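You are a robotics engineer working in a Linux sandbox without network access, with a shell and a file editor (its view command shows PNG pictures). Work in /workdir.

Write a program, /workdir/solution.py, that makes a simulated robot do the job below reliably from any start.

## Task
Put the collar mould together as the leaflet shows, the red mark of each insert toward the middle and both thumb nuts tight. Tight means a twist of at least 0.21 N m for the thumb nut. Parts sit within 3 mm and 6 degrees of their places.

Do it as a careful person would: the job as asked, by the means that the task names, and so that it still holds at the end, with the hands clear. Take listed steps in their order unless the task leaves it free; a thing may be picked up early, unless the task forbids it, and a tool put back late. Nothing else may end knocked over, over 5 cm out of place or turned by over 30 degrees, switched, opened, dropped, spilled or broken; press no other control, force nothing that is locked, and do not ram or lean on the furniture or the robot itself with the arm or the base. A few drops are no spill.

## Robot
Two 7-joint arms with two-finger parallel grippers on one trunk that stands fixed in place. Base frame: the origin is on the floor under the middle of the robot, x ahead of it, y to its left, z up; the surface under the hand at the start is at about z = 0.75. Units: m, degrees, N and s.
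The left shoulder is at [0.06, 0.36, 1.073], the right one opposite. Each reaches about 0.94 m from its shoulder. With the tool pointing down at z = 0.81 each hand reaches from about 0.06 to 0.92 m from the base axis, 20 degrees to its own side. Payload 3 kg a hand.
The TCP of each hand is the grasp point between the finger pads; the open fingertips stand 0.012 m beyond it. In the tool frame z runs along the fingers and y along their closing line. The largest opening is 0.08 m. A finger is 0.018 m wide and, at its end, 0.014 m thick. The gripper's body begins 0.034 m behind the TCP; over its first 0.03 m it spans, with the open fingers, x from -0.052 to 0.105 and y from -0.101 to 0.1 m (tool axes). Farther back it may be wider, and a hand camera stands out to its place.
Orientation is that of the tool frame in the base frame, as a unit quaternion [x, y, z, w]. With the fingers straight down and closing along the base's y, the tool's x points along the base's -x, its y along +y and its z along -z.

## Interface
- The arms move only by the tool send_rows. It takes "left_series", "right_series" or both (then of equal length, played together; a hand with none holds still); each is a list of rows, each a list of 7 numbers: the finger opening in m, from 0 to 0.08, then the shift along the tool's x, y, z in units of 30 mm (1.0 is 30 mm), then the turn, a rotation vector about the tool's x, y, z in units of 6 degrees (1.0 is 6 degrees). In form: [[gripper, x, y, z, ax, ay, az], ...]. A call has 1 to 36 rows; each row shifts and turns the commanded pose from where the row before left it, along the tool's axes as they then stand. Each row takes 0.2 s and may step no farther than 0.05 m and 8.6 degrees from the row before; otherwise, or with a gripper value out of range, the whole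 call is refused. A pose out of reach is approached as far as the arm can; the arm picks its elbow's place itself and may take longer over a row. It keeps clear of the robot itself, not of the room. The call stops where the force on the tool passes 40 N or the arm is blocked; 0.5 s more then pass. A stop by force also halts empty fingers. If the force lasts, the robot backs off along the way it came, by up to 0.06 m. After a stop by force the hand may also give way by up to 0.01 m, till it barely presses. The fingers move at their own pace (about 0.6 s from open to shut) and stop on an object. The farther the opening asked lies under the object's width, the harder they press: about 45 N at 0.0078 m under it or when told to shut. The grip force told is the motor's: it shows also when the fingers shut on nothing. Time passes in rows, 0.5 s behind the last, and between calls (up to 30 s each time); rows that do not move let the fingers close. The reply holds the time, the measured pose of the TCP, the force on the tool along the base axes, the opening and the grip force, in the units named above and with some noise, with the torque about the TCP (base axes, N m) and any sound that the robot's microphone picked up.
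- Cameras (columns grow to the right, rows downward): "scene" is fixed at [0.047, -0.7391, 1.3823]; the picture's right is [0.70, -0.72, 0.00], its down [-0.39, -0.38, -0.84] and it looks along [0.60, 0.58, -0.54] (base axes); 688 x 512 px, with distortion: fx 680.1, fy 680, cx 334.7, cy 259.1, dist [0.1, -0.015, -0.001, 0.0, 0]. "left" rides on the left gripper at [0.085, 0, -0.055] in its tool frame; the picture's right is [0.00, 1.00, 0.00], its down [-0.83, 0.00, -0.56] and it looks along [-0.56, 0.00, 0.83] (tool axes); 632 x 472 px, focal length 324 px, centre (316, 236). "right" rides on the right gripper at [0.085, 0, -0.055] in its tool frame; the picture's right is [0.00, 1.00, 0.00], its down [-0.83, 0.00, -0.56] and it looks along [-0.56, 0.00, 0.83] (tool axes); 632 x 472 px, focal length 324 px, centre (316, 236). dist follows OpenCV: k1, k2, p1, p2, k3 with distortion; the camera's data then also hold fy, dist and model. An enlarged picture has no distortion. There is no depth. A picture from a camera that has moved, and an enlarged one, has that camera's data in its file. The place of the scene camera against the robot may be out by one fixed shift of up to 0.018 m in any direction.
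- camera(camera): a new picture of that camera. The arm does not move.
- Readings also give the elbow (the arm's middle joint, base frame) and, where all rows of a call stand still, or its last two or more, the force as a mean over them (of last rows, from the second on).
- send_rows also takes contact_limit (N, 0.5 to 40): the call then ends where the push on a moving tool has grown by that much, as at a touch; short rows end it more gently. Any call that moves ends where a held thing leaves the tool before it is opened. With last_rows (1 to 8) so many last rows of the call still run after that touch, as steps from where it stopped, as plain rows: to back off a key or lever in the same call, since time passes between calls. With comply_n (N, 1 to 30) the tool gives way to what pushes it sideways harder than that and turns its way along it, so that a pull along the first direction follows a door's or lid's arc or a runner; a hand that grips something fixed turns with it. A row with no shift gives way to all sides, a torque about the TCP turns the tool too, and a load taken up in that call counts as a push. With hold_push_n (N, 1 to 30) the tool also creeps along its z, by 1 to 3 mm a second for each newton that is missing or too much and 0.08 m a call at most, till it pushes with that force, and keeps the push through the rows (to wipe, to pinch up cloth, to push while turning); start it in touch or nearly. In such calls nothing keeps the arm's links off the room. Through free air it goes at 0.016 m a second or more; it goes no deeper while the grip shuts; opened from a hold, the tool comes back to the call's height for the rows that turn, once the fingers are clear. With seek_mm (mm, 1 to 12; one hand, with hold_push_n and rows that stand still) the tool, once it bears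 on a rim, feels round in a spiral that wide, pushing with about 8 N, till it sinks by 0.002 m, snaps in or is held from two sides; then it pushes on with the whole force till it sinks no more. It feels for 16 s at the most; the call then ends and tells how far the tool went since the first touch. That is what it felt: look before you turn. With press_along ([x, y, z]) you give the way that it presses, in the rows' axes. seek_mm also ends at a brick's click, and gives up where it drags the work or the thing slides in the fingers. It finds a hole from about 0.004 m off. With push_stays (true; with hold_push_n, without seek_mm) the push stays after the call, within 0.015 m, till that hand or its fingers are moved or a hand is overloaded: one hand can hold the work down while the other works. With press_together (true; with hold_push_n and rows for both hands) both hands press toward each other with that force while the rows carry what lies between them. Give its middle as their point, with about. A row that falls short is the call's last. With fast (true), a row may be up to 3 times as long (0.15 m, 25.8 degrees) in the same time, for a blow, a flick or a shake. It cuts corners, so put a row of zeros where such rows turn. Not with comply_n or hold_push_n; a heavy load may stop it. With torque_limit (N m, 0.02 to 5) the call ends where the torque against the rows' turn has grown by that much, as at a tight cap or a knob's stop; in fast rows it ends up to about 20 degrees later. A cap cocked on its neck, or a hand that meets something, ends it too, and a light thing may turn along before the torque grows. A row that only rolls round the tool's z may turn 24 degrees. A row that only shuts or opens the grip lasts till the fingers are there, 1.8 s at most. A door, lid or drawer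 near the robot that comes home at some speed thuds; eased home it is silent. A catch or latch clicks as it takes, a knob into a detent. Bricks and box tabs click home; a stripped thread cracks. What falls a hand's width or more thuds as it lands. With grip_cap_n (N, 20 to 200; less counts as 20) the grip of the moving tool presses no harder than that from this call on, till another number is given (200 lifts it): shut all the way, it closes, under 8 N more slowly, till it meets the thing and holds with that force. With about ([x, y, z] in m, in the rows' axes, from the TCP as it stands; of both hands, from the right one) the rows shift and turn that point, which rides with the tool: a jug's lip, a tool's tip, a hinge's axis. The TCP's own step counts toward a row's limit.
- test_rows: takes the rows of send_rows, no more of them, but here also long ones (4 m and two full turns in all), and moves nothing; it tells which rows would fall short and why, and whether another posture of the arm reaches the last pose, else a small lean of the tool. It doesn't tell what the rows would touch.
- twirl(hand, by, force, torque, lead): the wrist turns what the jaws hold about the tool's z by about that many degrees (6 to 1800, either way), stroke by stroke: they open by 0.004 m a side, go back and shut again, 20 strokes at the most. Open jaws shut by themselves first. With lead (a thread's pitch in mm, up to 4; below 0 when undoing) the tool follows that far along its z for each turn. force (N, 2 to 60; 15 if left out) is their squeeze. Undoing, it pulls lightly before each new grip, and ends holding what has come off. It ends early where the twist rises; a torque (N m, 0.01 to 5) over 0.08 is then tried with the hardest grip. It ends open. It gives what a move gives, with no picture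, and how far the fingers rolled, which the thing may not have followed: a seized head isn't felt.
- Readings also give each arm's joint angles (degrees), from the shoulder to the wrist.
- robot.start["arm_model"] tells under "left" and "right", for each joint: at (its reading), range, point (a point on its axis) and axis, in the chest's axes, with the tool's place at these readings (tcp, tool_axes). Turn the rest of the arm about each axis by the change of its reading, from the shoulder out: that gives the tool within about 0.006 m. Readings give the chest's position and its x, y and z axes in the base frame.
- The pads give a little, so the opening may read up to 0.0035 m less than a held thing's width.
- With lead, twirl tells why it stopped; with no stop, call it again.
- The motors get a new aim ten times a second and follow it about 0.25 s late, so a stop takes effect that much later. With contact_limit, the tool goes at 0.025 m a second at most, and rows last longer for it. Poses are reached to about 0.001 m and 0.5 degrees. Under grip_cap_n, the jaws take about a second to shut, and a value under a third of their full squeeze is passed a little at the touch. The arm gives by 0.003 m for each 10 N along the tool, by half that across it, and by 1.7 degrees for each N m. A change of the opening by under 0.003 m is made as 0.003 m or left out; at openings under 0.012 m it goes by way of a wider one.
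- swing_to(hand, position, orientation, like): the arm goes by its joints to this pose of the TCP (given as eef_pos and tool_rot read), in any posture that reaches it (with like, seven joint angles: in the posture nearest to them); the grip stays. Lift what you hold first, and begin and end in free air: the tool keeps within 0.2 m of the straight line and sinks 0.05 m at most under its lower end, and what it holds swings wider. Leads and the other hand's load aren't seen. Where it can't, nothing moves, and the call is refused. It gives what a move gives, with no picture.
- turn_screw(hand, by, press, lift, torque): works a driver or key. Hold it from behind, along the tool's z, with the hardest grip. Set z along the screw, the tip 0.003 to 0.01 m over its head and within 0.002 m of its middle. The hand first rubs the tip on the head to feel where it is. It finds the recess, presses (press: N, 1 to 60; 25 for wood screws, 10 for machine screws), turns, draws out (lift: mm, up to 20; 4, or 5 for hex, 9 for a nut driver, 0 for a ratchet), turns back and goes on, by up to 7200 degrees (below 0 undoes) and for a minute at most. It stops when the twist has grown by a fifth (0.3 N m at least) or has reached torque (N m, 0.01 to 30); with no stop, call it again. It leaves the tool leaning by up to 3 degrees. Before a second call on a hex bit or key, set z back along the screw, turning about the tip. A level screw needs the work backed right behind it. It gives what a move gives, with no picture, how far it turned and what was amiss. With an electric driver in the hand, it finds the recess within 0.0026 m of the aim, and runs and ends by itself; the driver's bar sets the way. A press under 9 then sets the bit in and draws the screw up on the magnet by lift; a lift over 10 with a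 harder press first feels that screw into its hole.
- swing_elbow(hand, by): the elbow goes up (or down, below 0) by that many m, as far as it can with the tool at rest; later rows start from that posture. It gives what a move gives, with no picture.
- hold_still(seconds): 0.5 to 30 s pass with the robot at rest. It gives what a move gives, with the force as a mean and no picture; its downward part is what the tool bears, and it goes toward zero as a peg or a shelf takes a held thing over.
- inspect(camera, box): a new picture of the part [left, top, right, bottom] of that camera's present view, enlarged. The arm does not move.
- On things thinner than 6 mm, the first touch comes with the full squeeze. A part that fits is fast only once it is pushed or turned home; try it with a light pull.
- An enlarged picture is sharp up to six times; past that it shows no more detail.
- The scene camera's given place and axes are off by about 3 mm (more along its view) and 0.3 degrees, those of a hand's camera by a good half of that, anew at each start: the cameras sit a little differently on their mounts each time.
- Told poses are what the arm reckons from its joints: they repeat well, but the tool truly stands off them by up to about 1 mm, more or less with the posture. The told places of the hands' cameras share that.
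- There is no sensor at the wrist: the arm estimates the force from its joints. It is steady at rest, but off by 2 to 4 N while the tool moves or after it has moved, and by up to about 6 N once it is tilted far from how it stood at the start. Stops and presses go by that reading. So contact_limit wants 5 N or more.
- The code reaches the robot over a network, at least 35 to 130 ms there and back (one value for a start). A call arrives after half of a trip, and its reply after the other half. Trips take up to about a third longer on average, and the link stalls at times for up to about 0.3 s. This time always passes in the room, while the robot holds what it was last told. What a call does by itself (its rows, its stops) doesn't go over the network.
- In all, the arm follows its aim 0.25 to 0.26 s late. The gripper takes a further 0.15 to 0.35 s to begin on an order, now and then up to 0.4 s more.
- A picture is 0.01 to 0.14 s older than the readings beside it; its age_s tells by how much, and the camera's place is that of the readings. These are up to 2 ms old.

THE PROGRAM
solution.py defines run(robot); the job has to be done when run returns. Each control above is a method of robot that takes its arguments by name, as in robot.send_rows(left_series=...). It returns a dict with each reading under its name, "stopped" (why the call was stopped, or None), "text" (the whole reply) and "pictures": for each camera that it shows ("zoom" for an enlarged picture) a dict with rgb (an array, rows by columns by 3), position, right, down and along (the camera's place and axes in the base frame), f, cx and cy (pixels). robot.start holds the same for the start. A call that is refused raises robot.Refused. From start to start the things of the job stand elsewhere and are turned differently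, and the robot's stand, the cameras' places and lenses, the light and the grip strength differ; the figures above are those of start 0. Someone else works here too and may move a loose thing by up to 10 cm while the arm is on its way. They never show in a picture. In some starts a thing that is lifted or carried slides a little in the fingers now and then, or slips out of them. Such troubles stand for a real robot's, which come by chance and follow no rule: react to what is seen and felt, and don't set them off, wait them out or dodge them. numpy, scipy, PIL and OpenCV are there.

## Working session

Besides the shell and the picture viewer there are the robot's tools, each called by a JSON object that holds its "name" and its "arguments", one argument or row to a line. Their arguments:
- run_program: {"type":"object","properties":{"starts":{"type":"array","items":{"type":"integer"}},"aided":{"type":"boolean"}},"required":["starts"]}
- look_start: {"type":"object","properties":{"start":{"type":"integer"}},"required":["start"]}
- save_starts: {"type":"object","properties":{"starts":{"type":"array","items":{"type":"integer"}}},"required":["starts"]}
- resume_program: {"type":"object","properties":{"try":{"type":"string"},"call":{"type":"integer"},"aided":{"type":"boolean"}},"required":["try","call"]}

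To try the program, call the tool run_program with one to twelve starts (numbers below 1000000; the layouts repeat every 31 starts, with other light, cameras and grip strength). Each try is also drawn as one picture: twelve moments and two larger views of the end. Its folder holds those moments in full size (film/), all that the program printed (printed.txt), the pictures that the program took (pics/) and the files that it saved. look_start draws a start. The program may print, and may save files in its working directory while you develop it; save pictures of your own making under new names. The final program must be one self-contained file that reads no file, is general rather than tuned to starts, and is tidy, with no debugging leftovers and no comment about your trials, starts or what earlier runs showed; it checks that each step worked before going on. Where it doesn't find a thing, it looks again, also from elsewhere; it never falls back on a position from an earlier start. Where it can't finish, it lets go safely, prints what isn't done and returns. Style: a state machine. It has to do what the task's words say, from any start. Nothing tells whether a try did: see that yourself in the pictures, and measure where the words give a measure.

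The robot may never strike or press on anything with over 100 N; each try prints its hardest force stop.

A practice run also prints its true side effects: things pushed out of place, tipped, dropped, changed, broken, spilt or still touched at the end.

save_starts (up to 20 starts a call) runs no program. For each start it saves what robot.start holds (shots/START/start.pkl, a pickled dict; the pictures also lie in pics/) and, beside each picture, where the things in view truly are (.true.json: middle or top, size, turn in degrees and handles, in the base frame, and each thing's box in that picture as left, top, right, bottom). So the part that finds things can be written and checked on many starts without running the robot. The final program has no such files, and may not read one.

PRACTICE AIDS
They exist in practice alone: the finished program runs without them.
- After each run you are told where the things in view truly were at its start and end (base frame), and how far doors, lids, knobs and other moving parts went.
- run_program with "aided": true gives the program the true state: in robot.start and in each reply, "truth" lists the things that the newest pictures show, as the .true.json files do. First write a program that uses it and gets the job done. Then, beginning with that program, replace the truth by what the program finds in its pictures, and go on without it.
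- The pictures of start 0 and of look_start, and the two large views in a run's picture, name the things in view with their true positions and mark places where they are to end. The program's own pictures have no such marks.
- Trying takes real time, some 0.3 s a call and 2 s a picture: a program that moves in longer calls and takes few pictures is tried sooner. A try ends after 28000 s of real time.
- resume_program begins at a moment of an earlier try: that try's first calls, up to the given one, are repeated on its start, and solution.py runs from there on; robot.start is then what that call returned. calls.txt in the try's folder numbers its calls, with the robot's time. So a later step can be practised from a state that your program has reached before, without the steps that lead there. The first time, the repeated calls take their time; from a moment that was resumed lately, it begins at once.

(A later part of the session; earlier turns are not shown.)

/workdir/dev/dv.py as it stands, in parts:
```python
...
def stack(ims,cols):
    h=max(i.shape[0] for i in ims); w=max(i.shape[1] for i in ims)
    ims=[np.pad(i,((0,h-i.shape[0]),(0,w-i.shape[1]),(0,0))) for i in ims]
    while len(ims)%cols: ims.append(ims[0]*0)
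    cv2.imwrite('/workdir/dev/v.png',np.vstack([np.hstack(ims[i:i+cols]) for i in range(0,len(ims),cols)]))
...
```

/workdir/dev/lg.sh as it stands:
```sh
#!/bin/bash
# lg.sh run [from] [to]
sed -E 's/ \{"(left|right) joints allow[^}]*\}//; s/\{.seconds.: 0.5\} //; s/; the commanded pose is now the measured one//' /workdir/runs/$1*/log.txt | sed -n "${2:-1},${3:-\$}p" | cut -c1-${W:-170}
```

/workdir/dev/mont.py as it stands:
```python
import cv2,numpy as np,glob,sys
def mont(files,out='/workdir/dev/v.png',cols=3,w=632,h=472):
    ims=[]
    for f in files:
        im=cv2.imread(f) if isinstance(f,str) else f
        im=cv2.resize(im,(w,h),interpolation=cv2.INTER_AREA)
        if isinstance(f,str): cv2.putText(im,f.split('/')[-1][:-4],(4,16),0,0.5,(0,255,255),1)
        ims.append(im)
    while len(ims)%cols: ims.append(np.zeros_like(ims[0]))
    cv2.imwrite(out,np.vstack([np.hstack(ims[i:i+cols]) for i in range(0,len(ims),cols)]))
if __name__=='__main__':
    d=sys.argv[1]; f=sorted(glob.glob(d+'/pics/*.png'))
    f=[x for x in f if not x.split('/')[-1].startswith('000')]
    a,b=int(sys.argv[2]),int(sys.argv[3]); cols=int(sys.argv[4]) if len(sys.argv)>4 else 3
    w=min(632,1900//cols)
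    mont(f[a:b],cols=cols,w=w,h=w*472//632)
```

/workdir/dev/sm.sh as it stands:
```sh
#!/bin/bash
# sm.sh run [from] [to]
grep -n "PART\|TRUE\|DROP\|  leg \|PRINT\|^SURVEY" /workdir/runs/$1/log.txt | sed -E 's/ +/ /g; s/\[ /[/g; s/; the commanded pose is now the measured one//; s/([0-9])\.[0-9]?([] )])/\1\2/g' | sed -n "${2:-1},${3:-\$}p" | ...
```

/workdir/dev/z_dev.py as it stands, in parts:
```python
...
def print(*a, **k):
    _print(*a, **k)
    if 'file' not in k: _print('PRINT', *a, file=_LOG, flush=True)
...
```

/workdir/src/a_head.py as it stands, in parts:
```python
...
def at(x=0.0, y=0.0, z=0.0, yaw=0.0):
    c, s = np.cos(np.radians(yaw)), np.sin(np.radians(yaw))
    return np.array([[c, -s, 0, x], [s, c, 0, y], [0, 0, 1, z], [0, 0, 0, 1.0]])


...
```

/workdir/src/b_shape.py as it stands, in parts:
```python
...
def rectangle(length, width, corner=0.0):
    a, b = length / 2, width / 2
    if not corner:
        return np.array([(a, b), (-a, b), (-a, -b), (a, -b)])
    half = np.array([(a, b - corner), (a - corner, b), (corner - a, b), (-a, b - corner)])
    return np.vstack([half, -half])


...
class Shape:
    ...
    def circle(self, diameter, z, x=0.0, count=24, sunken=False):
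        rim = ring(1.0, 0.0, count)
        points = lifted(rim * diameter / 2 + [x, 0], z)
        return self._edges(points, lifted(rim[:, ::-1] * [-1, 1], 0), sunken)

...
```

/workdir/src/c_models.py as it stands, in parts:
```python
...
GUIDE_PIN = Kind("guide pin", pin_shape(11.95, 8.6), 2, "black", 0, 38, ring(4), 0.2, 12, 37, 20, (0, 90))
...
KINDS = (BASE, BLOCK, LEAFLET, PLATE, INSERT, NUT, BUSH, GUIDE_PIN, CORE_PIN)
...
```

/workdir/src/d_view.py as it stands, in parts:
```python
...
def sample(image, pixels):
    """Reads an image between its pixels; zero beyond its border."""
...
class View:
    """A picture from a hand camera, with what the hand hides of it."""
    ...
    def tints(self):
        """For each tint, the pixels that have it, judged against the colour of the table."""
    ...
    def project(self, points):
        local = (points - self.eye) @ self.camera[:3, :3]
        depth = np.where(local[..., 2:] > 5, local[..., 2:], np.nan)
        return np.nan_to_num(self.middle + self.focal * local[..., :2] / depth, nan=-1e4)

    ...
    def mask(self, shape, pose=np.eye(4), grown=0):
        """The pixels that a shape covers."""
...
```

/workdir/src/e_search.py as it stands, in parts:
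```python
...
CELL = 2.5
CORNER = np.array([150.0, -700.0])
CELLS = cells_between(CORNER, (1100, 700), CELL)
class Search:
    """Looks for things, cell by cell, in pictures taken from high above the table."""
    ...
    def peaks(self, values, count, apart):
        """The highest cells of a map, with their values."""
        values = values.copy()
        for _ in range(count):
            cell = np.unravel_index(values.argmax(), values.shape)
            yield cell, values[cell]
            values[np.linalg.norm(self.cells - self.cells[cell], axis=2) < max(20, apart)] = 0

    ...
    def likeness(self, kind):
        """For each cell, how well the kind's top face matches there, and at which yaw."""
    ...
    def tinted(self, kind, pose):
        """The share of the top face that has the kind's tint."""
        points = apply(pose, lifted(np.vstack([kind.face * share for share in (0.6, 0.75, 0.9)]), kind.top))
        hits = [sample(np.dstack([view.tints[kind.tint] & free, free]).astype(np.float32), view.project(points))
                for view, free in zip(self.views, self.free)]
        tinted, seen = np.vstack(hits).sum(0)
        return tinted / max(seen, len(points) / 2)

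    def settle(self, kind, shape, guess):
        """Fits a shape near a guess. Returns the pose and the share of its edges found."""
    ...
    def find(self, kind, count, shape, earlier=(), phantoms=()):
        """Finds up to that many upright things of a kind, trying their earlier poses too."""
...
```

{"name": "run_program", "arguments": {
  "starts": [5,6,9,11],
  "aided": true
}}

```text
start 5: the program ran to its end; ended at 578 s after 416 calls; force stops 0; side effects: none; picture: runs/030_start5/film.png
truly, at the start (base frame, m): mould base middle [0.59, -0.032, 0.785], turned 101.0 degrees; cavity insert middle [0.667, 0.144, 0.763], turned -167.0 degrees; core pin middle [0.627, -0.196, 0.774], turned -85.0 degrees; guide pin middle [0.788, -0.403, 0.77], turned 153.0 degrees; cavity insert middle [0.802, 0.238, 0.763], turned -16.0 degrees; core pin middle [0.63, -0.235, 0.774], turned -85.0 degrees; guide pin middle [0.559, -0.356, 0.77], turned 161.0 degrees; cover plate middle [0.521, 0.241, 0.756], turned -105.0 degrees; sprue bush middle [0.485, -0.451, 0.761], turned 160.0 degrees; thumb nut middle [0.745, -0.319, 0.759], turned -92.0 degrees; thumb nut middle [0.512, -0.332, 0.759], turned 137.0 degrees; leaflet middle [0.848, -0.028, 0.883], turned -84.0 degrees; pin block middle [0.634, -0.28, 0.758], turned -85.0 degrees
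truly, at the end (base frame, m): mould base middle [0.59, -0.032, 0.785], turned 101.0 degrees; cavity insert middle [0.597, -0.067, 0.779], turned 101.0 degrees; core pin middle [0.597, -0.067, 0.786], turned -79.0 degrees; guide pin middle [0.576, 0.041, 0.786], turned 149.0 degrees; cavity insert middle [0.584, 0.003, 0.779], turned -79.0 degrees; core pin middle [0.584, 0.003, 0.786], turned 30.0 degrees; guide pin middle [0.604, -0.104, 0.786], turned 158.0 degrees; cover plate middle [0.521, -0.045, 0.771], turned -79.0 degrees; thumb nut middle [0.745, -0.319, 0.759], turned -92.0 degrees; thumb nut middle [0.512, -0.332, 0.759], turned 137.0 degrees; pin block middle [0.634, -0.28, 0.758], turned -85.0 degrees
the cavity insert is in its place
the cavity insert is in its place
the core pin is in its place
DROP core pin end
carry: slip
grasp: the fingers did not take the core pin
the core pin is in its place
the guide pin is in its place
the guide pin is in its place
DROP cover plate end
carry: slip
survey: the left hand did not get through: stopped in row 8 (left hand): the arm was blocked (forearm on something outside); the commanded pose is now the measured one
survey: the left hand did not get through: stopped in row 3 (left hand): the arm was blocked; the commanded pose is now the measured one
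survey: the left hand did not get through: stopped in row 2 (left hand): the arm was blocked (forearm on something outside); the commanded pose is now the measured one
survey: the left hand did not get through: stopped in row 2 (left hand): the arm was blocked (forearm on something outside); the commanded pose is now the measured one
survey: the left hand did not get through: stopped in row 2 (left hand): the arm was blocked (forearm on something outside); the commanded pose is now the measured one
survey: the left hand did not get through: stopped in row 3 (left hand): the arm was blocked; the commanded pose is now the measured one
survey: the left hand did not get through: stopped in row 2 (left hand): the arm was blocked (forearm on something outside); the commanded pose is now the measured one
survey: the left hand did not get through: stopped in row 2 (left hand): the arm was blocked; the commanded pose is now the measured one
survey: the left hand did not get through: stopped in row 2 (left hand): the arm was blocked (forearm on something outside); the commanded pose is now the measured one
survey: the left hand did not get through: stopped in row 2 (left hand): the arm was blocked (forearm on something outside); the commanded pose is now the measured one
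survey: the left hand did not get through: stopped in row 2 (left hand): the arm was blocked (forearm on something outside); the commanded pose is now the measured one
survey: the left hand did not get through: stopped in row 1 (left hand): the arm was blocked (forearm on something outside); the commanded pose is now the measured one
no cover plate is found where a hand can take it
not done: placing a cover plate, placing a sprue bush, placing a thumb nut, placing a thumb nut, tightening a thumb nut, tightening a thumb nut
t=578

start 6: the program ran to its end; ended at 841 s after 611 calls; force stops 1, the hardest at 40 N; side effects: none; picture: runs/030_start6/film.png
truly, at the start (base frame, m): mould base middle [0.743, 0.004, 0.785], turned -90.0 degrees; cavity insert middle [0.61, -0.011, 0.763], turned 177.0 degrees; core pin middle [0.741, -0.16, 0.774], turned -79.0 degrees; guide pin middle [0.798, -0.271, 0.77], turned 45.0 degrees; cavity insert middle [0.711, 0.285, 0.763], turned 118.0 degrees; core pin middle [0.748, -0.199, 0.774], turned -79.0 degrees; guide pin middle [0.79, -0.38, 0.77], turned -113.0 degrees; cover plate middle [0.61, 0.203, 0.756], turned -93.0 degrees; sprue bush middle [0.661, -0.411, 0.761], turned 58.0 degrees; thumb nut middle [0.607, -0.07, 0.759], turned 15.0 degrees; thumb nut middle [0.641, -0.353, 0.759], turned -103.0 degrees; pin block middle [0.757, -0.243, 0.758], turned -79.0 degrees
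truly, at the end (base frame, m): mould base middle [0.703, -0.006, 0.785], turned -90.0 degrees; cavity insert middle [0.703, 0.031, 0.779], turned -90.0 degrees; core pin middle [0.703, 0.031, 0.786], turned -74.0 degrees; guide pin middle [0.723, -0.004, 0.8], turned 80.0 degrees; cavity insert middle [0.704, -0.042, 0.779], turned 90.0 degrees; core pin middle [0.704, -0.041, 0.786], turned -75.0 degrees; guide pin middle [0.704, -0.08, 0.786], turned -113.0 degrees; cover plate middle [0.61, 0.203, 0.756], turned -93.0 degrees; sprue bush middle [0.661, -0.411, 0.761], turned 58.0 degrees; thumb nut middle [0.607, -0.07, 0.759], turned 15.0 degrees; thumb nut middle [0.641, -0.353, 0.759], turned -103.0 degrees; pin block middle [0.757, -0.243, 0.758], turned -79.0 degrees
grasp: the fingers did not take the mould base
the cavity insert is in its place
the cavity insert is in its place
the core pin is in its place
the core pin is in its place
the guide pin is in its place
DROP guide pin end
carry: slip
no guide pin is found where a hand can take it
the guide pin is not where it was
no guide pin is found where a hand can take it
not done: placing a guide pin, placing a cover plate, placing a sprue bush, placing a thumb nut, placing a thumb nut, tightening a thumb nut, tightening a thumb nut
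t=841

start 9: the program ran to its end; ended at 607 s after 417 calls; force stops 0; side effects: none; picture: runs/030_start9/film.png
truly, at the start (base frame, m): mould base middle [0.708, 0.093, 0.785], turned -70.0 degrees; cavity insert middle [0.68, 0.306, 0.763], turned -6.0 degrees; core pin middle [0.68, -0.068, 0.774], turned -94.0 degrees; guide pin middle [0.751, -0.223, 0.77], turned 77.0 degrees; cavity insert middle [0.708, 0.436, 0.763], turned -87.0 degrees; core pin middle [0.677, -0.107, 0.774], turned -94.0 degrees; guide pin middle [0.535, -0.065, 0.77], turned -148.0 degrees; cover plate middle [0.555, 0.402, 0.756], turned -90.0 degrees; sprue bush middle [0.777, -0.181, 0.761], turned 133.0 degrees; thumb nut middle [0.572, 0.162, 0.759], turned 100.0 degrees; thumb nut middle [0.589, -0.106, 0.759], turned 5.0 degrees; pin block middle [0.674, -0.152, 0.758], turned -94.0 degrees
truly, at the end (base frame, m): mould base middle [0.683, 0.095, 0.785], turned -70.0 degrees; cavity insert middle [0.671, 0.129, 0.779], turned -70.0 degrees; core pin middle [0.696, 0.061, 0.786], turned -86.0 degrees; guide pin middle [0.658, 0.165, 0.786], turned 76.0 degrees; cavity insert middle [0.696, 0.061, 0.779], turned 110.0 degrees; core pin middle [0.671, 0.129, 0.786], turned 134.0 degrees; guide pin middle [0.708, 0.026, 0.786], turned -143.0 degrees; cover plate middle [0.606, 0.065, 0.766], turned -67.0 degrees; sprue bush middle [0.777, -0.181, 0.761], turned 133.0 degrees; thumb nut middle [0.567, 0.162, 0.76], turned 105.0 degrees; thumb nut middle [0.589, -0.106, 0.759], turned 5.0 degrees; pin block middle [0.674, -0.152, 0.758], turned -94.0 degrees
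the cavity insert is in its place
the cavity insert is in its place
the core pin is in its place
DROP core pin mid
carry: slip
the core pin is in its place
the guide pin is in its place
DROP guide pin aim
lower: slip
DROP cover plate aim
lower: slip
no cover plate is found where a hand can take it
no cover plate is found where a hand can take it
not done: placing a cover plate, placing a sprue bush, placing a thumb nut, placing a thumb nut, tightening a thumb nut, tightening a thumb nut
t=606

start 11: the program ran to its end; ended at 1110 s after 808 calls; force stops 0; side effects: none; picture: runs/030_start11/film.png
truly, at the start (base frame, m): mould base middle [0.808, 0.057, 0.785], turned -74.0 degrees; cavity insert middle [0.843, 0.239, 0.763], turned 49.0 degrees; core pin middle [0.674, -0.158, 0.774], turned -51.0 degrees; guide pin middle [0.836, -0.142, 0.77], turned -77.0 degrees; cavity insert middle [0.781, 0.481, 0.763], turned 15.0 degrees; core pin middle [0.699, -0.189, 0.774], turned -51.0 degrees; guide pin middle [0.652, 0.053, 0.77], turned -26.0 degrees; cover plate middle [0.677, 0.411, 0.756], turned -94.0 degrees; sprue bush middle [0.645, 0.008, 0.761], turned -83.0 degrees; thumb nut middle [0.868, -0.324, 0.759], turned 122.0 degrees; thumb nut middle [0.84, -0.415, 0.759], turned 120.0 degrees; pin block middle [0.727, -0.224, 0.758], turned -51.0 degrees
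truly, at the end (base frame, m): mould base middle [0.66, 0.086, 0.785], turned -30.0 degrees; cavity insert middle [0.629, 0.104, 0.779], turned -30.0 degrees; core pin middle [0.691, 0.068, 0.786], turned 12.0 degrees; guide pin middle [0.723, 0.049, 0.786], turned -134.0 degrees; cavity insert middle [0.691, 0.068, 0.779], turned 150.0 degrees; core pin middle [0.629, 0.105, 0.786], turned -45.0 degrees; guide pin middle [0.634, 0.039, 0.77], turned -19.0 degrees; cover plate middle [0.677, 0.411, 0.756], turned -94.0 degrees; sprue bush middle [0.645, 0.008, 0.761], turned -83.0 degrees; thumb nut middle [0.868, -0.324, 0.759], turned 122.0 degrees; thumb nut middle [0.84, -0.415, 0.759], turned 120.0 degrees; pin block middle [0.727, -0.224, 0.758], turned -51.0 degrees
the cavity insert is in its place
the cavity insert is not where it was
the cavity insert is in its place
DROP core pin end
carry: slip
the core pin is in its place
the core pin is in its place
the guide pin is not where it was
the guide pin is not where it was
the guide pin is not where it was
DROP guide pin low
lower: slip
the guide pin is not where it was
no guide pin is found where a hand can take it
the guide pin is not where it was
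the guide pin is not where it was
no guide pin is found where a hand can take it
not done: placing a guide pin, placing a cover plate, placing a sprue bush, placing a thumb nut, placing a thumb nut, tightening a thumb nut, tightening a thumb nut
t=1110
```

```bash
cd /workdir; n=$(grep -n "DROP cover" runs/030_start5/log.txt | head -1 | cut -d: -f1); W=175 dev/lg.sh 030_start5 $((n-14)) $((n+22))
```

```text
  leg cover plate left cost 0.1 grasp (521.2 240.3 15.0 y-105.1 t0.0) goal (590.0 -31.8 42.0 y100.9 t0.0) seat
APPROACH t=431 call 330
  #331 435.1 l send_13  (521.2 242.9 65.7 y-105.1 t0.3) o74.9 g0 F[0 1 0] T0.09 el[250 443 575]  
  #332 436.3 l swing0 {'by': 0.2} (521.2 242.8 66.3 y-105.1 t0.1) o74.9 g0 F[ 0  1 -2] T0.07 el[242 393 592]  
  #333 437.4 l hold_0 (521.2 242.9 66.3 y-105.1 t0.1) o74.9 g0 F[ 0  1 -2] T0.06 el[242 393 592]  
    fit v[90, 91] n356 (520.6 240.5 -0.7 y74.9 t0.1) moved [ 0.1 -0.5 -0.7] share 0.99
GRASP t=437 call 335
  #336 438.8 l send_3  (520.5 240.5 29.0 y-105.1 t0.1) o74.9 g0 F[ 0  0 -1] T0.04 el[274 414 564]  
  #337 440.7 l send_3 {'contact_limit': 9} (519.8 239.6 14.2 y-105.1 t0.1) o74.9 g0 F[ 1  0 -1] T0.01 el[285 429 549]  
  #338 442.4 l send_1  (519.7 239.7 14.2 y-105.1 t0.1) o55.6 g36 F[ 1  0 -1] T0.00 el[285 429 549]  
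CARRY t=442 call 338
  #339 443.6 l send_3  (519.1 240.3 66.9 y-105.1 t0.0) o55.6 g36 F[ 2  1 -4] T-0.04 el[250 449 573]  
  #340 446.7 l send_13  (527.5 -45.1 67.4 y-78.9 t0.1) o62.6 g0 F[-1  1 -1] T0.03 el[368 372 431]  
  #341 448.1 l send_1  (527.5 -45.1 67.4 y-78.9 t0.1) o0.0 g24 F[-1  1 -1] T0.04 el[368 372 431]  
DROP cover plate end tool in base [-1.2 63.9 67.4]
PRINT carry: slip
RECOVER t=448 call 341
  #342 449.6 l hold_0 {'seconds': 1} (527.5 -45.1 67.4 y-78.9 t0.1) o0.0 g24 F[-1  1 -1] T0.02 el[368 372 431]  
  #343 450.6 l send_1  (527.5 -45.1 67.4 y-78.9 t0.1) o14.0 g0 F[-1  1 -1] T0.03 el[368 372 431]  
  #344 451.9 l send_4  (527.6 -44.6 111.8 y-78.9 t0.1) o14.0 g0 F[ 1  1 -2] T0.16 el[360 379 452]  
SURVEY t=452 call 344
  #345 454.9 l send_10  (572.9 164.6 281.8 y-29.2 t0.3) o14.0 g0 F[ 0  0 -2] T0.00 el[233 494 565] stopped in row 8 (left hand): the arm was blocked (forearm on something outs
PRINT survey: the left hand did not get through: stopped in row 8 (left hand): the arm was blocked (forearm on something outside)
RECOVER t=455 call 345
SURVEY t=455 call 345
  #346 455.9 l send_4  (576.9 185.8 300.8 y-23.8 t0.6) o14.0 g0 F[ 1  0 -1] T0.02 el[218 500 572] stopped in row 3 (left hand): the arm was blocked {'the left forearm leant on
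PRINT survey: the left hand did not get through: stopped in row 3 (left hand): the arm was blocked
RECOVER t=456 call 346
SURVEY t=456 call 346
  #347 456.8 l send_3  (576.9 189.1 305.7 y-22.8 t0.7) o14.0 g0 F[2 2 0] T0.19 el[214 499 575] stopped in row 2 (left hand): the arm was blocked (forearm on something outside)
PRINT survey: the left hand did not get through: stopped in row 2 (left hand): the arm was blocked (forearm on something outside)
RECOVER t=457 call 347
SURVEY t=457 call 347
  #348 457.6 l send_3  (576.4 189.6 306.5 y-22.6 t0.7) o14.0 g0 F[ 0  0 -1] T0.21 el[214 499 575] stopped in row 2 (left hand): the arm was blocked (forearm on something outsi
PRINT survey: the left hand did not get through: stopped in row 2 (left hand): the arm was blocked (forearm on something outside)
RECOVER t=458 call 348
SURVEY t=458 call 348
```

View /workdir/runs/030_start5/film.png

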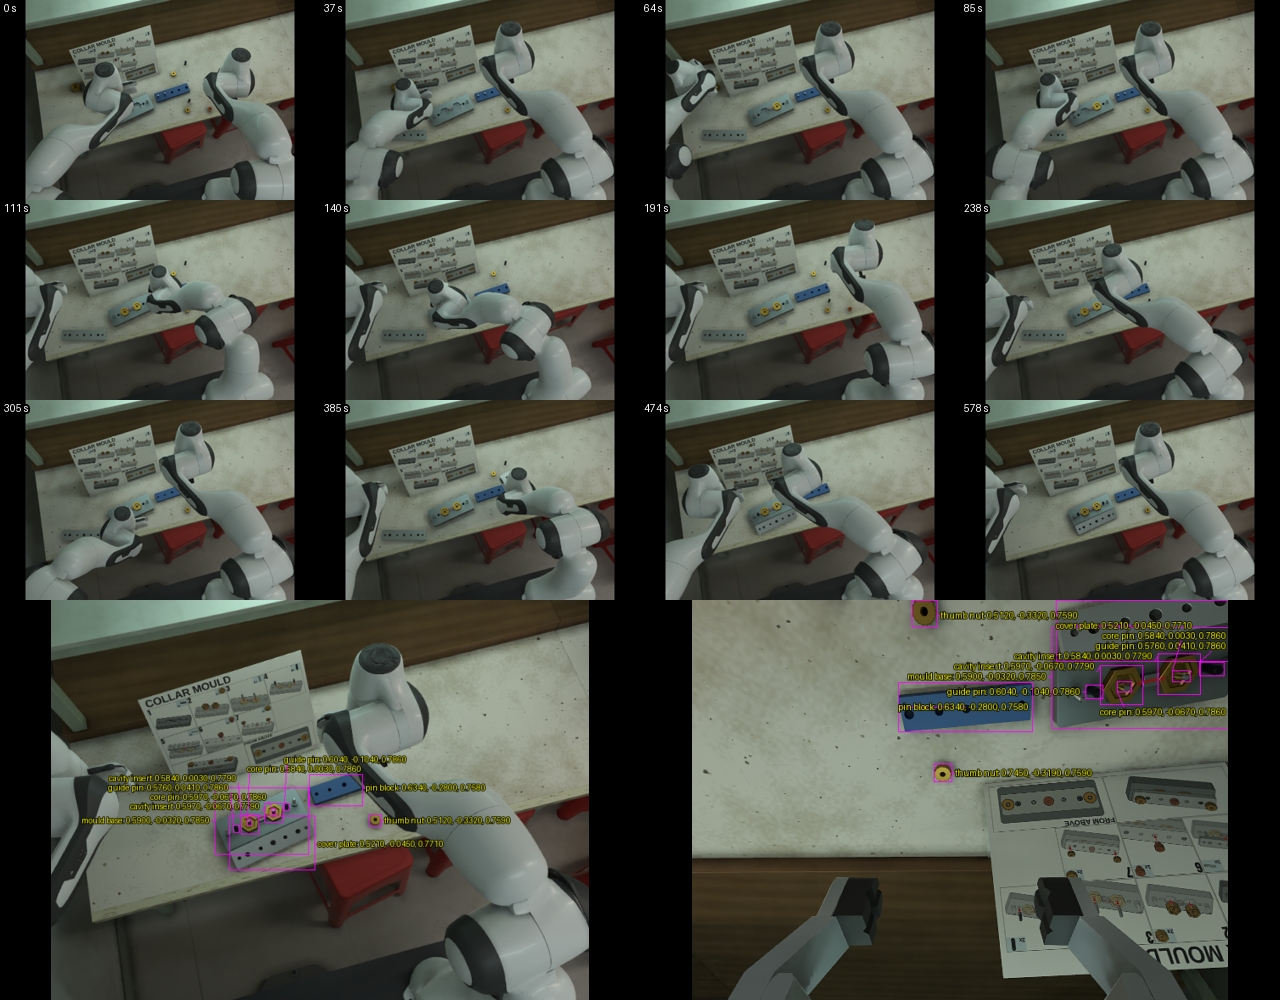

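```bash
cd /workdir && cat > dev/el2.py <<'EOF'
import glob,re,sys
for f in sorted(glob.glob('/workdir/runs/*/log.txt')):
    if f.split('/')[3][:3]<sys.argv[1]: continue
    last=None; out=[]
    for l in open(f):
        m=re.match(r'\s+#(\d+) [\d.]+ l (\S+).*?\(([-\d.]+) ([-\d.]+) ([-\d.]+) y([-\d.]+).*el\[\s*(-?\d+)\s+(-?\d+)\s+(-?\d+)',l)
        if m:
            v=[float(x) for x in m.groups()[2:]]
            if last and v[5]>445 and v[5]>last[5]+8: out.append((v[5],'#%s y%.0f>%.0f yaw%.0f>%.0f el%.0f>%.0f'%(m.group(1),last[1],v[1],last[3],v[3],last[5],v[5])))
            last=v
    print(f.split('/')[3],len(out),[o[1] for o in sorted(out)[::-1][:3]])
EOF
python dev/el2.py 028; W=140 dev/sm.sh 030_start5 8 22
```

```text
028_start1 0 []
028_start10 1 ['#67 y-56>416 yaw-113>171 el211>449']
028_start7 0 []
028_start8 0 []
029_start0 0 []
029_start15 0 []
029_start2 0 []
029_start20 0 []
030_start11 1 ['#43 y290>482 yaw-0>-167 el347>455']
030_start5 2 ['#345 y-45>165 yaw-79>-29 el379>494', '#339 y240>240 yaw-105>-105 el429>449']
030_start6 0 []
030_start9 0 []
151:PRINT the core pin is in its place
155: leg core pin right cost 0 grasp (630 -234 44 y65 t0) goal (583 4 16 y101 t0) seat
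169:DROP core pin end tool in base [36 1 109]
170:PRINT carry: slip
175:SURVEY t=142 call 122
191: TRUE core pin [597 -67 36] in base [-35 0 36 ] tilt 0
192: TRUE core pin [511 -77 5] in base [-29 86 5 ] tilt 90
210: PART case 0 core pin tilt 90 bearing 82 at [510 -76 4] in base [-28 87 4] truth off [0 -0 0] tilt 90
216: leg core pin left cost 6 grasp (510 -76 13 y-7 t0) goal (491 -244 4 y-120 t90) table
225:PRINT grasp: the fingers did not take the core pin
229:SURVEY t=224 call 171
246: TRUE core pin [597 -67 36] in base [-35 -0 36 ] tilt 0
247: TRUE core pin [475 5 5] in base [57 106 5 ] tilt 90
263: PART case 1 core pin None at [568 24 34] in base [58 11 34] truth off [28 -91 1] tilt 0
272: PART case 2 core pin None at [576 -42 34] in base [-7 16 34] truth off [20 -24 1] tilt 0
```

```bash
cd /workdir && W=150 dev/sm.sh 030_start6 1 60 | grep -v "in its place\|leg cavity\|leg core"
```

```text
1:SURVEY t=0 call None
16: leg mould base left cost 0 grasp (742 4 44 y-90 t0) goal (697 4 0 y89 t0) table
26:PRINT grasp: the fingers did not take the mould base
30:SURVEY t=38 call 24
62: leg mould base left cost 0 grasp (743 4 44 y-0 t0) goal (698 -10 0 y89 t0) table
77:SURVEY t=88 call 61
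266: leg guide pin right cost 0 grasp (787 -379 37 y90 t0) goal (703 -79 16 y0 t0) seat
300: leg guide pin right cost 0 grasp (795 -270 37 y45 t0) goal (702 69 16 y45 t0) seat
314:DROP guide pin end tool in base [74 -0 119]
315:PRINT carry: slip
320:SURVEY t=272 call 229
336: TRUE guide pin [723 -4 50] in base [1 -19 50 ] tilt 0
337: TRUE guide pin [704 -80 36] in base [-74 -0 36 ] tilt 0
353: PART case 0 guide pin None at [693 52 48 ] in base [58 9 48 ] truth off [29 -56 2 ] tilt 0
362: PART case 1 guide pin None at [521 316 6 ] in base [323 180 6 ] truth off [202 -320 44 ] tilt 0
371: PART case 2 guide pin None at [691 -9 36 ] in base [-3 12 36 ] truth off [32 5 14 ] tilt 0
379: PART case 3 guide pin None at [676 35 36 ] in base [41 27 36 ] truth off [47 -39 14 ] tilt 0
387: PART case 4 guide pin None at [702 69 36 ] in base [75 0 36 ] truth off [20 -73 14 ] tilt 0
395: PART case 5 guide pin None at [617 320 6 ] in base [326 83 6 ] truth off [105 -324 44 ] tilt 0
403: PART case 6 guide pin None at [696 86 48 ] in base [92 6 48 ] truth off [27 -90 2 ] tilt 0
411: PART case 7 guide pin None at [602 -67 6 ] in base [-60 101 6 ] truth off [101 -12 30 ] tilt 0
414:PRINT no guide pin is found where a hand can take it
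415:SURVEY t=430 call 336
431: leg guide pin right cost 0 grasp (537 -617 37 y90 t0) goal (703 68 16 y-0 t0) seat
436:PRINT the guide pin is not where it was
444: PART case 8 guide pin None at [537 -617 20] in base [-612 161 20] truth off [166 537 15] tilt 0
446:SURVEY t=472 call 366
470: TRUE guide pin [723 -4 50] in base [1 -19 50 ] tilt 0
471: TRUE guide pin [704 -80 36] in base [-74 0 36 ] tilt 0
487: PART case 9 guide pin None at [463 -285 6 ] in base [-277 242 6 ] truth off [240 205 30 ] tilt 0
496: PART case 10 guide pin None at [483 410 6 ] in base [418 215 6 ] truth off [239 -414 44 ] tilt 0
505: PART case 11 guide pin None at [459 -220 6 ] in base [-212 245 6 ] truth off [244 140 30 ] tilt 0
514: PART case 12 guide pin None at [504 411 6 ] in base [419 194 6 ] truth off [218 -415 44 ] tilt 0
523: PART case 13 guide pin None at [537 -617 6 ] in base [-610 172 6 ] truth off [166 537 30 ] tilt 0
533: PART case 14 guide pin None at [689 -10 36 ] in base [-5 13 36 ] truth off [33 6 14 ] tilt 0
542: PART case 15 guide pin None at [699 -90 36 ] in base [-85 4 36 ] truth off [4 10 0 ] tilt 0
550: PART case 16 guide pin None at [693 57 36 ] in base [63 9 36 ] truth off [29 -61 14 ] tilt 0
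558: PART case 17 guide pin None at [732 -128 36 ] in base [-123 -27 36 ] truth off [-28 48 0 ] tilt 0
566: PART case 18 guide pin None at [728 -149 23 ] in base [-144 -23 23 ] truth off [-24 69 13 ] tilt 0
574: PART case 19 guide pin None at [629 -337 23 ] in base [-330 77 23 ] truth off [74 257 13 ] tilt 0
582: PART case 20 guide pin None at [886 -167 60 ] in base [-163 -180 60 ] truth off [-182 87 -24 ] tilt 0
590: PART case 21 guide pin None at [698 -65 48 ] in base [-60 5 48 ] truth off [5 -14 -12 ] tilt 0
598: PART case 22 guide pin None at [768 -332 23 ] in base [-327 -61 23 ] truth off [-64 252 13 ] tilt 0
606: PART case 23 guide pin None at [594 -57 23 ] in base [-50 109 23 ] truth off [109 -22 13 ] tilt 0
614: PART case 24 guide pin None at [872 -145 48 ] in base [-142 -167 48 ] truth off [-168 65 -12 ] tilt 0
622: PART case 25 guide pin None at [682 -105 40 ] in base [-100 22 40 ] truth off [21 25 -4 ] tilt 0
630: PART case 26 guide pin None at [726 -105 40 ] in base [-100 -21 40 ] truth off [-22 25 -4 ] tilt 0
638: PART case 27 guide pin None at [682 -65 40 ] in base [-60 21 40 ] truth off [22 -14 -4 ] tilt 0
646: PART case 28 guide pin None at [726 -65 40 ] in base [-60 -22 40 ] truth off [-22 -14 -4 ] tilt 0
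649:PRINT no guide pin is found where a hand can take it
```

```bash
cd /workdir && W=150 dev/sm.sh 030_start11 1 80 | grep -v "in its place\|SURVEY" | tail -n +8
```

```text
166:DROP core pin end tool in base [-37 0 94]
167:PRINT carry: slip
188: TRUE core pin [688 78 45] in base [-28 -7 45 ] tilt 76
189: TRUE core pin [699 -189 24] in base [-172 218 24 ] tilt 0
212: PART case 1 core pin None at [688 78 46] in base [-26 -7 46] truth off [-0 -0 -1] tilt 76
220: PART case 2 core pin tilt 75 bearing 61 at [688 78 45] in base [-27 -6 45] truth off [-0 0 -0] tilt 76
226: leg core pin left cost 0 grasp (695 91 57 y-118 t40) goal (693 67 23 y-135 t0) seat
262: leg core pin right cost 0 grasp (699 -188 44 y68 t0) goal (628 104 16 y134 t0) seat
296: leg guide pin right cost 1 grasp (534 -626 37 y-30 t0) goal (724 49 16 y-0 t0) seat
301:PRINT the guide pin is not where it was
309: PART case 3 guide pin None at [534 -626 20] in base [-248 680 20] truth off [301 484 -0] tilt 0
327: leg guide pin right cost 1 grasp (516 -558 37 y-30 t0) goal (723 49 16 y-0 t0) seat
332:PRINT the guide pin is not where it was
340: PART case 4 guide pin None at [516 -558 20] in base [-201 629 20] truth off [320 416 -0] tilt 0
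362: leg guide pin left cost 0 grasp (601 552 37 y60 t0) goal (723 49 16 y-90 t0) seat
368:PRINT the guide pin is not where it was
376: PART case 5 guide pin None at [601 552 20] in base [284 -373 20] truth off [234 -694 -0] tilt 0
394: TRUE guide pin [836 -142 20] in base [-267 108 20 ] tilt 0
395: TRUE guide pin [634 39 20] in base [-1 53 20 ] tilt 0
420: PART case 6 guide pin None at [607 565 6 ] in base [286 -386 6 ] truth off [228 -707 14 ] tilt 0
428: PART case 7 guide pin None at [622 551 6 ] in base [267 -382 6 ] truth off [213 -693 14 ] tilt 0
436: PART case 8 guide pin None at [609 125 36 ] in base [62 -7 36 ] truth off [24 -86 -16 ] tilt 0
444: PART case 9 guide pin None at [567 427 6 ] in base [252 -247 6 ] truth off [268 -569 14 ] tilt 0
452: PART case 10 guide pin None at [958 557 6 ] in base [-20 -557 6 ] truth off [-122 -699 14 ] tilt 0
461: PART case 11 guide pin None at [736 47 36 ] in base [-85 -4 36 ] truth off [-102 -8 -16 ] tilt 0
469: PART case 12 guide pin None at [602 106 36 ] in base [59 12 36 ] truth off [31 -67 -16 ] tilt 0
480: PART case 13 guide pin None at [671 -146 23 ] in base [-126 195 23 ] truth off [165 4 -3 ] tilt 0
485: leg guide pin right cost 2 grasp (838 -141 37 y15 t10) goal (724 49 16 y-45 t0) seat
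506:DROP guide pin low tool in base [-72 0 76]
507:PRINT lower: slip
528: TRUE guide pin [723 49 36] in base [-73 0 36 ] tilt 0
529: TRUE guide pin [634 39 20] in base [-1 53 20 ] tilt 0
549: leg guide pin right cost 0 grasp (500 -521 37 y135 t0) goal (597 123 16 y14 t0) seat
555:PRINT the guide pin is not where it was
563: PART case 14 guide pin None at [500 -521 20] in base [-167 605 20] truth off [133 560 -0] tilt 0
582:PRINT no guide pin is found where a hand can take it
599: leg guide pin right cost 0 grasp (528 -612 37 y120 t0) goal (595 123 16 y29 t0) seat
604:PRINT the guide pin is not where it was
612: PART case 15 guide pin None at [528 -612 20] in base [-238 669 20] truth off [105 651 -0] tilt 0
630: leg guide pin right cost 0 grasp (515 -562 37 y135 t0) goal (595 123 16 y14 t0) seat
635:PRINT the guide pin is not where it was
643: PART case 16 guide pin None at [515 -562 20] in base [-200 633 20] truth off [118 601 -0] tilt 0
669: TRUE guide pin [723 49 36] in base [-73 0 36 ] tilt 0
670: TRUE guide pin [634 39 20] in base [-1 54 20 ] tilt 0
687: PART case 17 guide pin None at [471 -356 6 ] in base [-58 478 6 ] truth off [163 395 14 ] tilt 0
695: PART case 18 guide pin None at [515 -562 6 ] in base [-200 633 6 ] truth off [118 601 14 ] tilt 0
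704: PART case 19 guide pin None at [611 120 48] in base [60 -4 48 ] truth off [23 -81 -28] tilt 0
712: PART case 20 guide pin None at [663 -143 6 ] in base [-118 197 6 ] truth off [-29 182 14 ] tilt 0
721: PART case 21 guide pin None at [957 551 6 ] in base [-22 -550 6 ] truth off [-234 -502 30 ] tilt 0
729: PART case 22 guide pin None at [563 430 6 ] in base [257 -248 6 ] truth off [70 -391 14 ] tilt 0
738: PART case 23 guide pin None at [731 40 36] in base [-83 4 36 ] truth off [-8 9 0] tilt 0
746: PART case 24 guide pin None at [602 103 36 ] in base [59 14 36 ] truth off [31 -64 -16 ] tilt 0
754: PART case 25 guide pin None at [929 135 36 ] in base [-207 -177 36 ] truth off [-206 -86 0 ] tilt 0
762: PART case 26 guide pin None at [926 61 23 ] in base [-241 -111 23 ] truth off [-203 -12 13 ] tilt 0
770: PART case 27 guide pin None at [942 53 48 ] in base [-259 -113 48 ] truth off [-219 -4 -12 ] tilt 0
779: PART case 28 guide pin None at [833 -401 23 ] in base [-394 334 23 ] truth off [-110 450 13 ] tilt 0
787: PART case 29 guide pin None at [631 127 48 ] in base [46 -20 48 ] truth off [3 -88 -28 ] tilt 0
```

```bash
cd /workdir && grep -n "things\|  leg \|PRINT" runs/030_start11/log.txt | head -12 | cut -c1-330; cd dev; cat > t48.py <<'EOF'
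from dv import *
def surveys(run):
    S=pickle.load(open(f'/workdir/runs/{run}/sh.pkl','rb')); out=[]; prev=None
    for i,s in enumerate(S):
        if s[0]=='survey':
            if prev!='survey': out.append([])
            out[-1].append(i)
        prev=s[0]
    return S,out
def sviews(S,idx):
    # drops the start pictures; uses the mounts found later
    V=[]
    M={}
    for s in S[4:]:
        if s[4] is not None: M.setdefault('l' if s[2][1,3]>0 and s[0]=='survey' else 'r' if s[0]=='survey' else 'x',s[4])
    for i in idx:
        s=S[i]
        if i in (1,3): continue
        V.append(View(s[1],s[2],s[3],s[4] if s[4] is not None else M['l' if s[2][1,3]>0 else 'r']))
    return V
if __name__=='__main__':
    S,G=surveys(sys.argv[1]); V=sviews(S,G[int(sys.argv[2])])
    ims=[]
    for v in V[:6]:
        im=np.clip(v.rgb*1.3,0,255).astype(np.uint8)[:,:,::-1].copy(); im[v.tints['black']]=(im[v.tints['black']]*.5+(0,0,120)).astype(np.uint8); ims.append(im)
    stack(ims,2)
EOF
python t48.py 030_start11 0
```

```text
10:  things moul(807 58 y107) pin (728 -224 y129) leaf(913 93 y-88) cove(676 411 y87) cavi(780 482 y12) cavi(842 240 y49) thum(842 -416 y-0) thum(869 -325 y-0) spru(645 8 y0) guid(838 -142 y0) guid(509 -366 y0) core(676 -158 y129) core(700 -189 y129)
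16:  leg mould base left cost 0.2 grasp (778.8 152.1 44.0 y-73.4 t0.0) goal (653.6 87.4 0.0 y149.6 t0.0) table
42:  things moul(659 86 y150) pin (729 -224 y129) leaf(913 95 y-88) cove(676 410 y86) cavi(780 482 y13) cavi(844 239 y49) thum(843 -415 y-0) thum(870 -325 y-0) spru(647 8 y0) guid(838 -142 y0) guid(528 -611 y-0) core(700 -189 y129) core(676 -158 y129)
48:  leg cavity insert left cost 1.1 grasp (780.2 482.4 28.0 y-166.9 t0.0) goal (690.8 68.2 16.0 y149.8 t0.0) seat
80:PRINT the cavity insert is in its place
84:  leg cavity insert left cost 4.0 grasp (843.7 238.7 27.9 y49.1 t20.0) goal (628.5 104.7 16.0 y-30.2 t0.0) seat
89:PRINT the cavity insert is not where it was
109:  things moul(659 86 y150) pin (728 -224 y129) leaf(915 94 y-87) cove(676 410 y86) cavi(837 298 y56) thum(842 -415 y-0) thum(870 -325 y-0) spru(646 8 y0) guid(838 -142 y0) guid(526 -608 y-0) core(700 -189 y129) core(675 -158 y129)
115:  leg cavity insert left cost 2.5 grasp (836.7 298.0 28.0 y55.8 t0.0) goal (627.9 104.7 16.0 y-30.1 t0.0) seat
147:PRINT the cavity insert is in its place
153:  leg core pin right cost 0.1 grasp (675.5 -158.4 44.0 y68.9 t0.0) goal (691.5 67.9 16.0 y134.9 t0.0) seat
167:PRINT carry: slip
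```

View /workdir/dev/v.png

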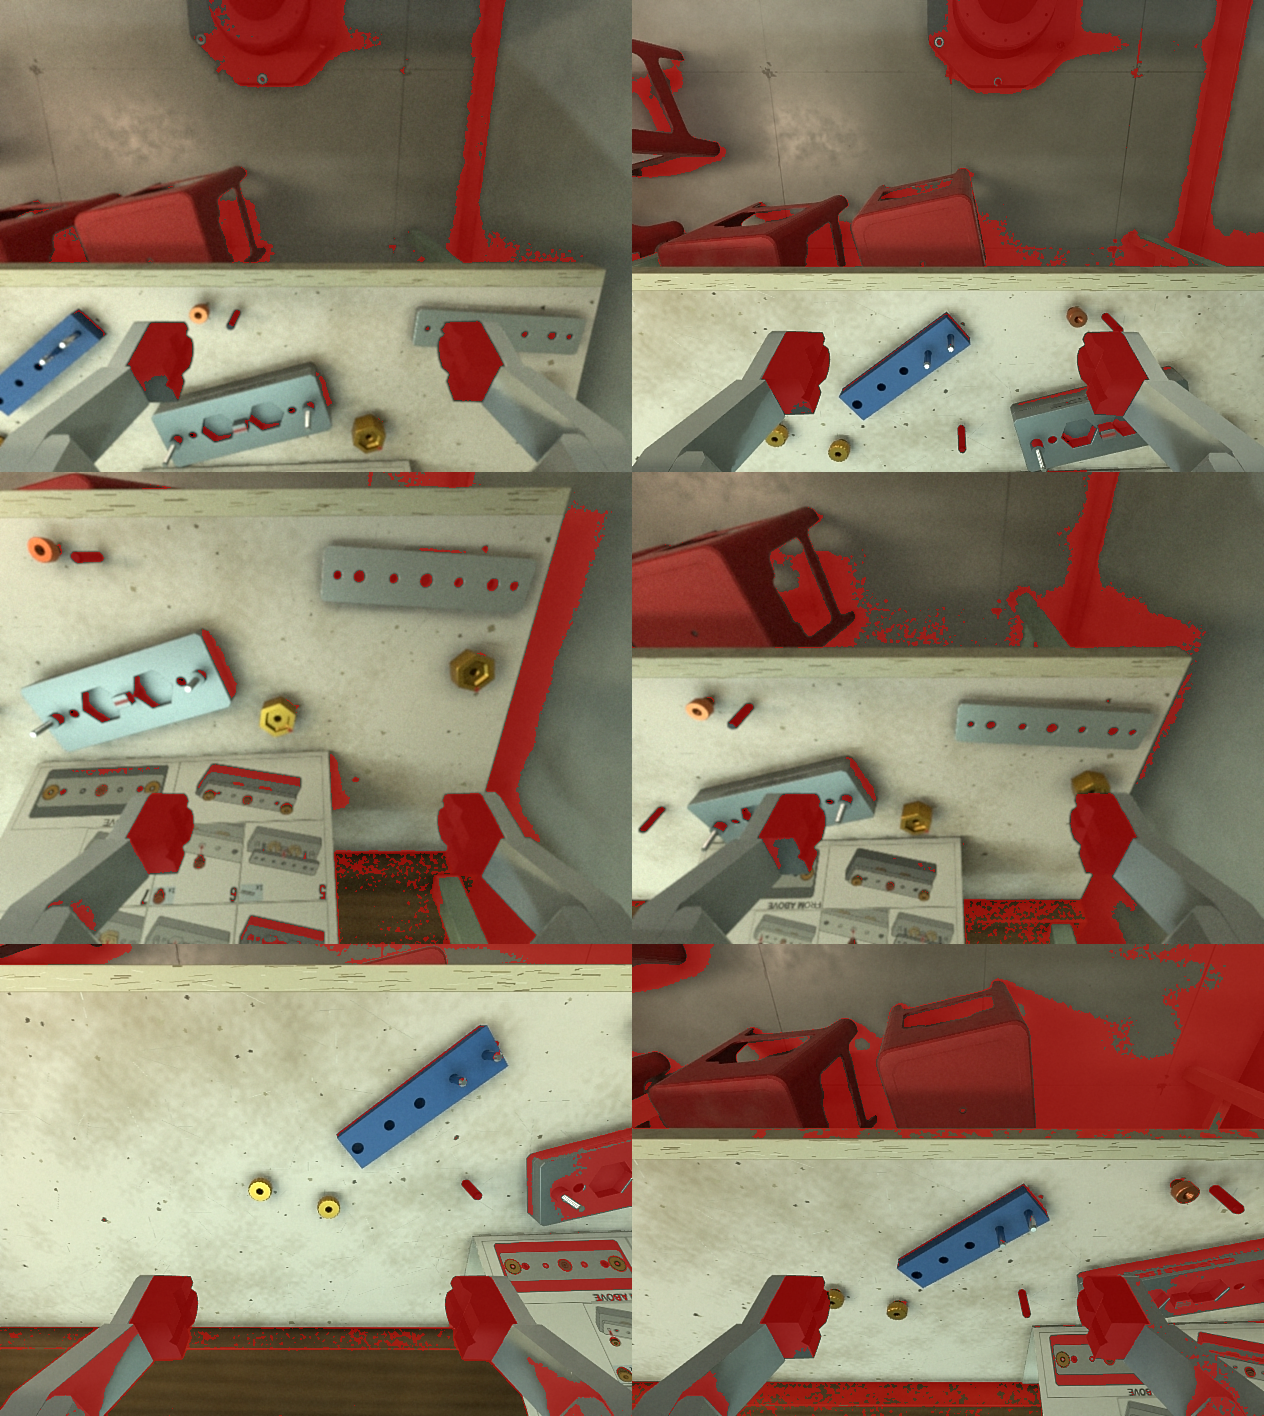

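```bash
cd /workdir/dev; cat > t49.py <<'EOF'
from t48 import *
for run,g in (('030_start11',0),('030_start11',1),('030_start11',4),('030_start6',3)):
    S,G=surveys(run); V=sviews(S,G[g]); s=Search(V)
    T={(t['name'],tuple(t['centre'])):t for i in G[g] for t in S[i][5]}
    print(run,g,len(V),[tuple(np.round(np.array(c[:2])*1000).astype(int).tolist()) for n,c in T if n=='guide pin'])
    for k in KINDS[:-2]: s.find(k,k.count,k.shape)
    k=GUIDE_PIN; L,_=s.likeness(k); out=[]
    for cell,v in s.peaks(L,10,8):
        p,sh=s.settle(k,k.shape,at(*s.cells[cell])); out.append('(%d %d) %.2f s%.2f t%.2f'%(*p[:2,3],v,sh,s.tinted(k,p)))
    print('  ',' | '.join(out))
EOF
python t49.py
```

```text
030_start11 0 6 [(836, -142), (652, 53)]
   (446 -460) 0.80 s0.22 t0.97 | (838 -142) 0.78 s0.65 t0.80 | (456 -492) 0.78 s0.18 t1.00 | (650 54) 0.74 s0.27 t0.67 | (445 -447) 0.70 s0.30 t1.00 | (322 199) 0.64 s0.23 t0.69 | (588 -584) 0.61 s0.12 t1.00 | (419 342) 0.59 s0.13 t1.00 | (530 -316) 0.58 s0.25 t0.99 | (587 -598) 0.58 s0.20 t0.99
030_start11 1 4 [(836, -142), (634, 39)]
   (837 -141) 0.75 s0.60 t0.74 | (515 -567) 0.73 s0.32 t1.00 | (527 -611) 0.66 s0.42 t0.93 | (526 -587) 0.62 s0.17 t1.00 | (517 -549) 0.59 s0.23 t1.00 | (604 554) 0.59 s0.13 t0.39 | (503 -529) 0.56 s0.08 t0.35 | (487 -546) 0.54 s0.28 t1.00 | (583 -642) 0.52 s0.26 t0.15 | (957 315) 0.52 s0.26 t0.98
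030_start11 4 4 [(836, -142), (634, 39)]
   (837 -141) 0.74 s0.59 t0.76 | (515 -558) 0.73 s0.30 t1.00 | (529 -609) 0.67 s0.34 t0.68 | (600 554) 0.62 s0.16 t0.64 | (528 -587) 0.61 s0.22 t1.00 | (517 -547) 0.61 s0.19 t1.00 | (578 -658) 0.56 s0.22 t0.00 | (958 315) 0.55 s0.30 t0.95 | (501 -527) 0.54 s0.18 t0.44 | (487 -543) 0.51 s0.35 t0.99
030_start6 3 6 [(723, -4), (704, -80)]
   (535 -159) 0.59 s0.09 t1.00 | (536 -615) 0.59 s0.14 t0.99 | (536 -583) 0.58 s0.18 t1.00 | (533 -178) 0.52 s0.19 t0.95 | (1061 89) 0.52 s0.15 t1.00 | (657 -410) 0.49 s0.27 t0.00 | (525 -565) 0.46 s0.00 t0.54 | (591 454) 0.45 s0.09 t0.50 | (605 -75) 0.44 s0.10 t0.00 | (535 -630) 0.40 s0.20 t0.00
```

```bash
cd /workdir/dev; cat > t50.py <<'EOF'
from t48 import *
def tabletop(views):
    total=seen=0
    for v in views:
        tone = np.log(cv2.GaussianBlur(v.rgb, (0, 0), 0.8) + 6)
        low, high = np.percentile(tone[..., 1], (55, 90))
        tone -= np.median(tone[(tone[..., 1] >= low) & (tone[..., 1] <= high)], 0)
        light, red, blue = tone[..., 1], tone[..., 0] - tone[..., 1], tone[..., 2] - tone[..., 1]
        t=(light>-.35)&(np.abs(red)<.15)&(np.abs(blue)<.2); free=~v.mask(v.cover,grown=5)
        L=sample(np.dstack([t&free,free]).astype(np.float32),v.project(CELLS)); total=total+L[...,0]; seen=seen+L[...,1]
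    return total/np.maximum(seen,.5),seen
ims=[]
for run in sorted(glob.glob('/workdir/runs/0[23][0289]_start*/sh.pkl'))[-16:]:
    run=run.split('/')[3]; S,G=surveys(run); V=sviews(S,G[0]); f,seen=tabletop(V)
    im=np.dstack([f*255]*3).astype(np.uint8); im[seen<.5]=(90,0,0)
    solid=cv2.erode((f>.75).astype(np.uint8),np.ones((9,9),np.uint8))
    n,lab,st,_=cv2.connectedComponentsWithStats(solid); big=1+st[1:,4].argmax()
    x,y,w,h=st[big,:4]; cv2.rectangle(im,(x-12,y-12),(x+w+12,y+h+12),(0,255,0),2)
    for t in {tuple(t['centre']):t for i in G[0] for t in S[i][5]}.values():
        c=(np.array(t['centre'][:2])*1000-CORNER)/CELL; cv2.circle(im,(int(c[1]),int(c[0])),4,(0,0,255),-1)
    ims.append(cv2.resize(im,None,fx=.55,fy=.55,interpolation=cv2.INTER_AREA))
stack(ims,4)
EOF
python t50.py
```

```text
(no output)
```

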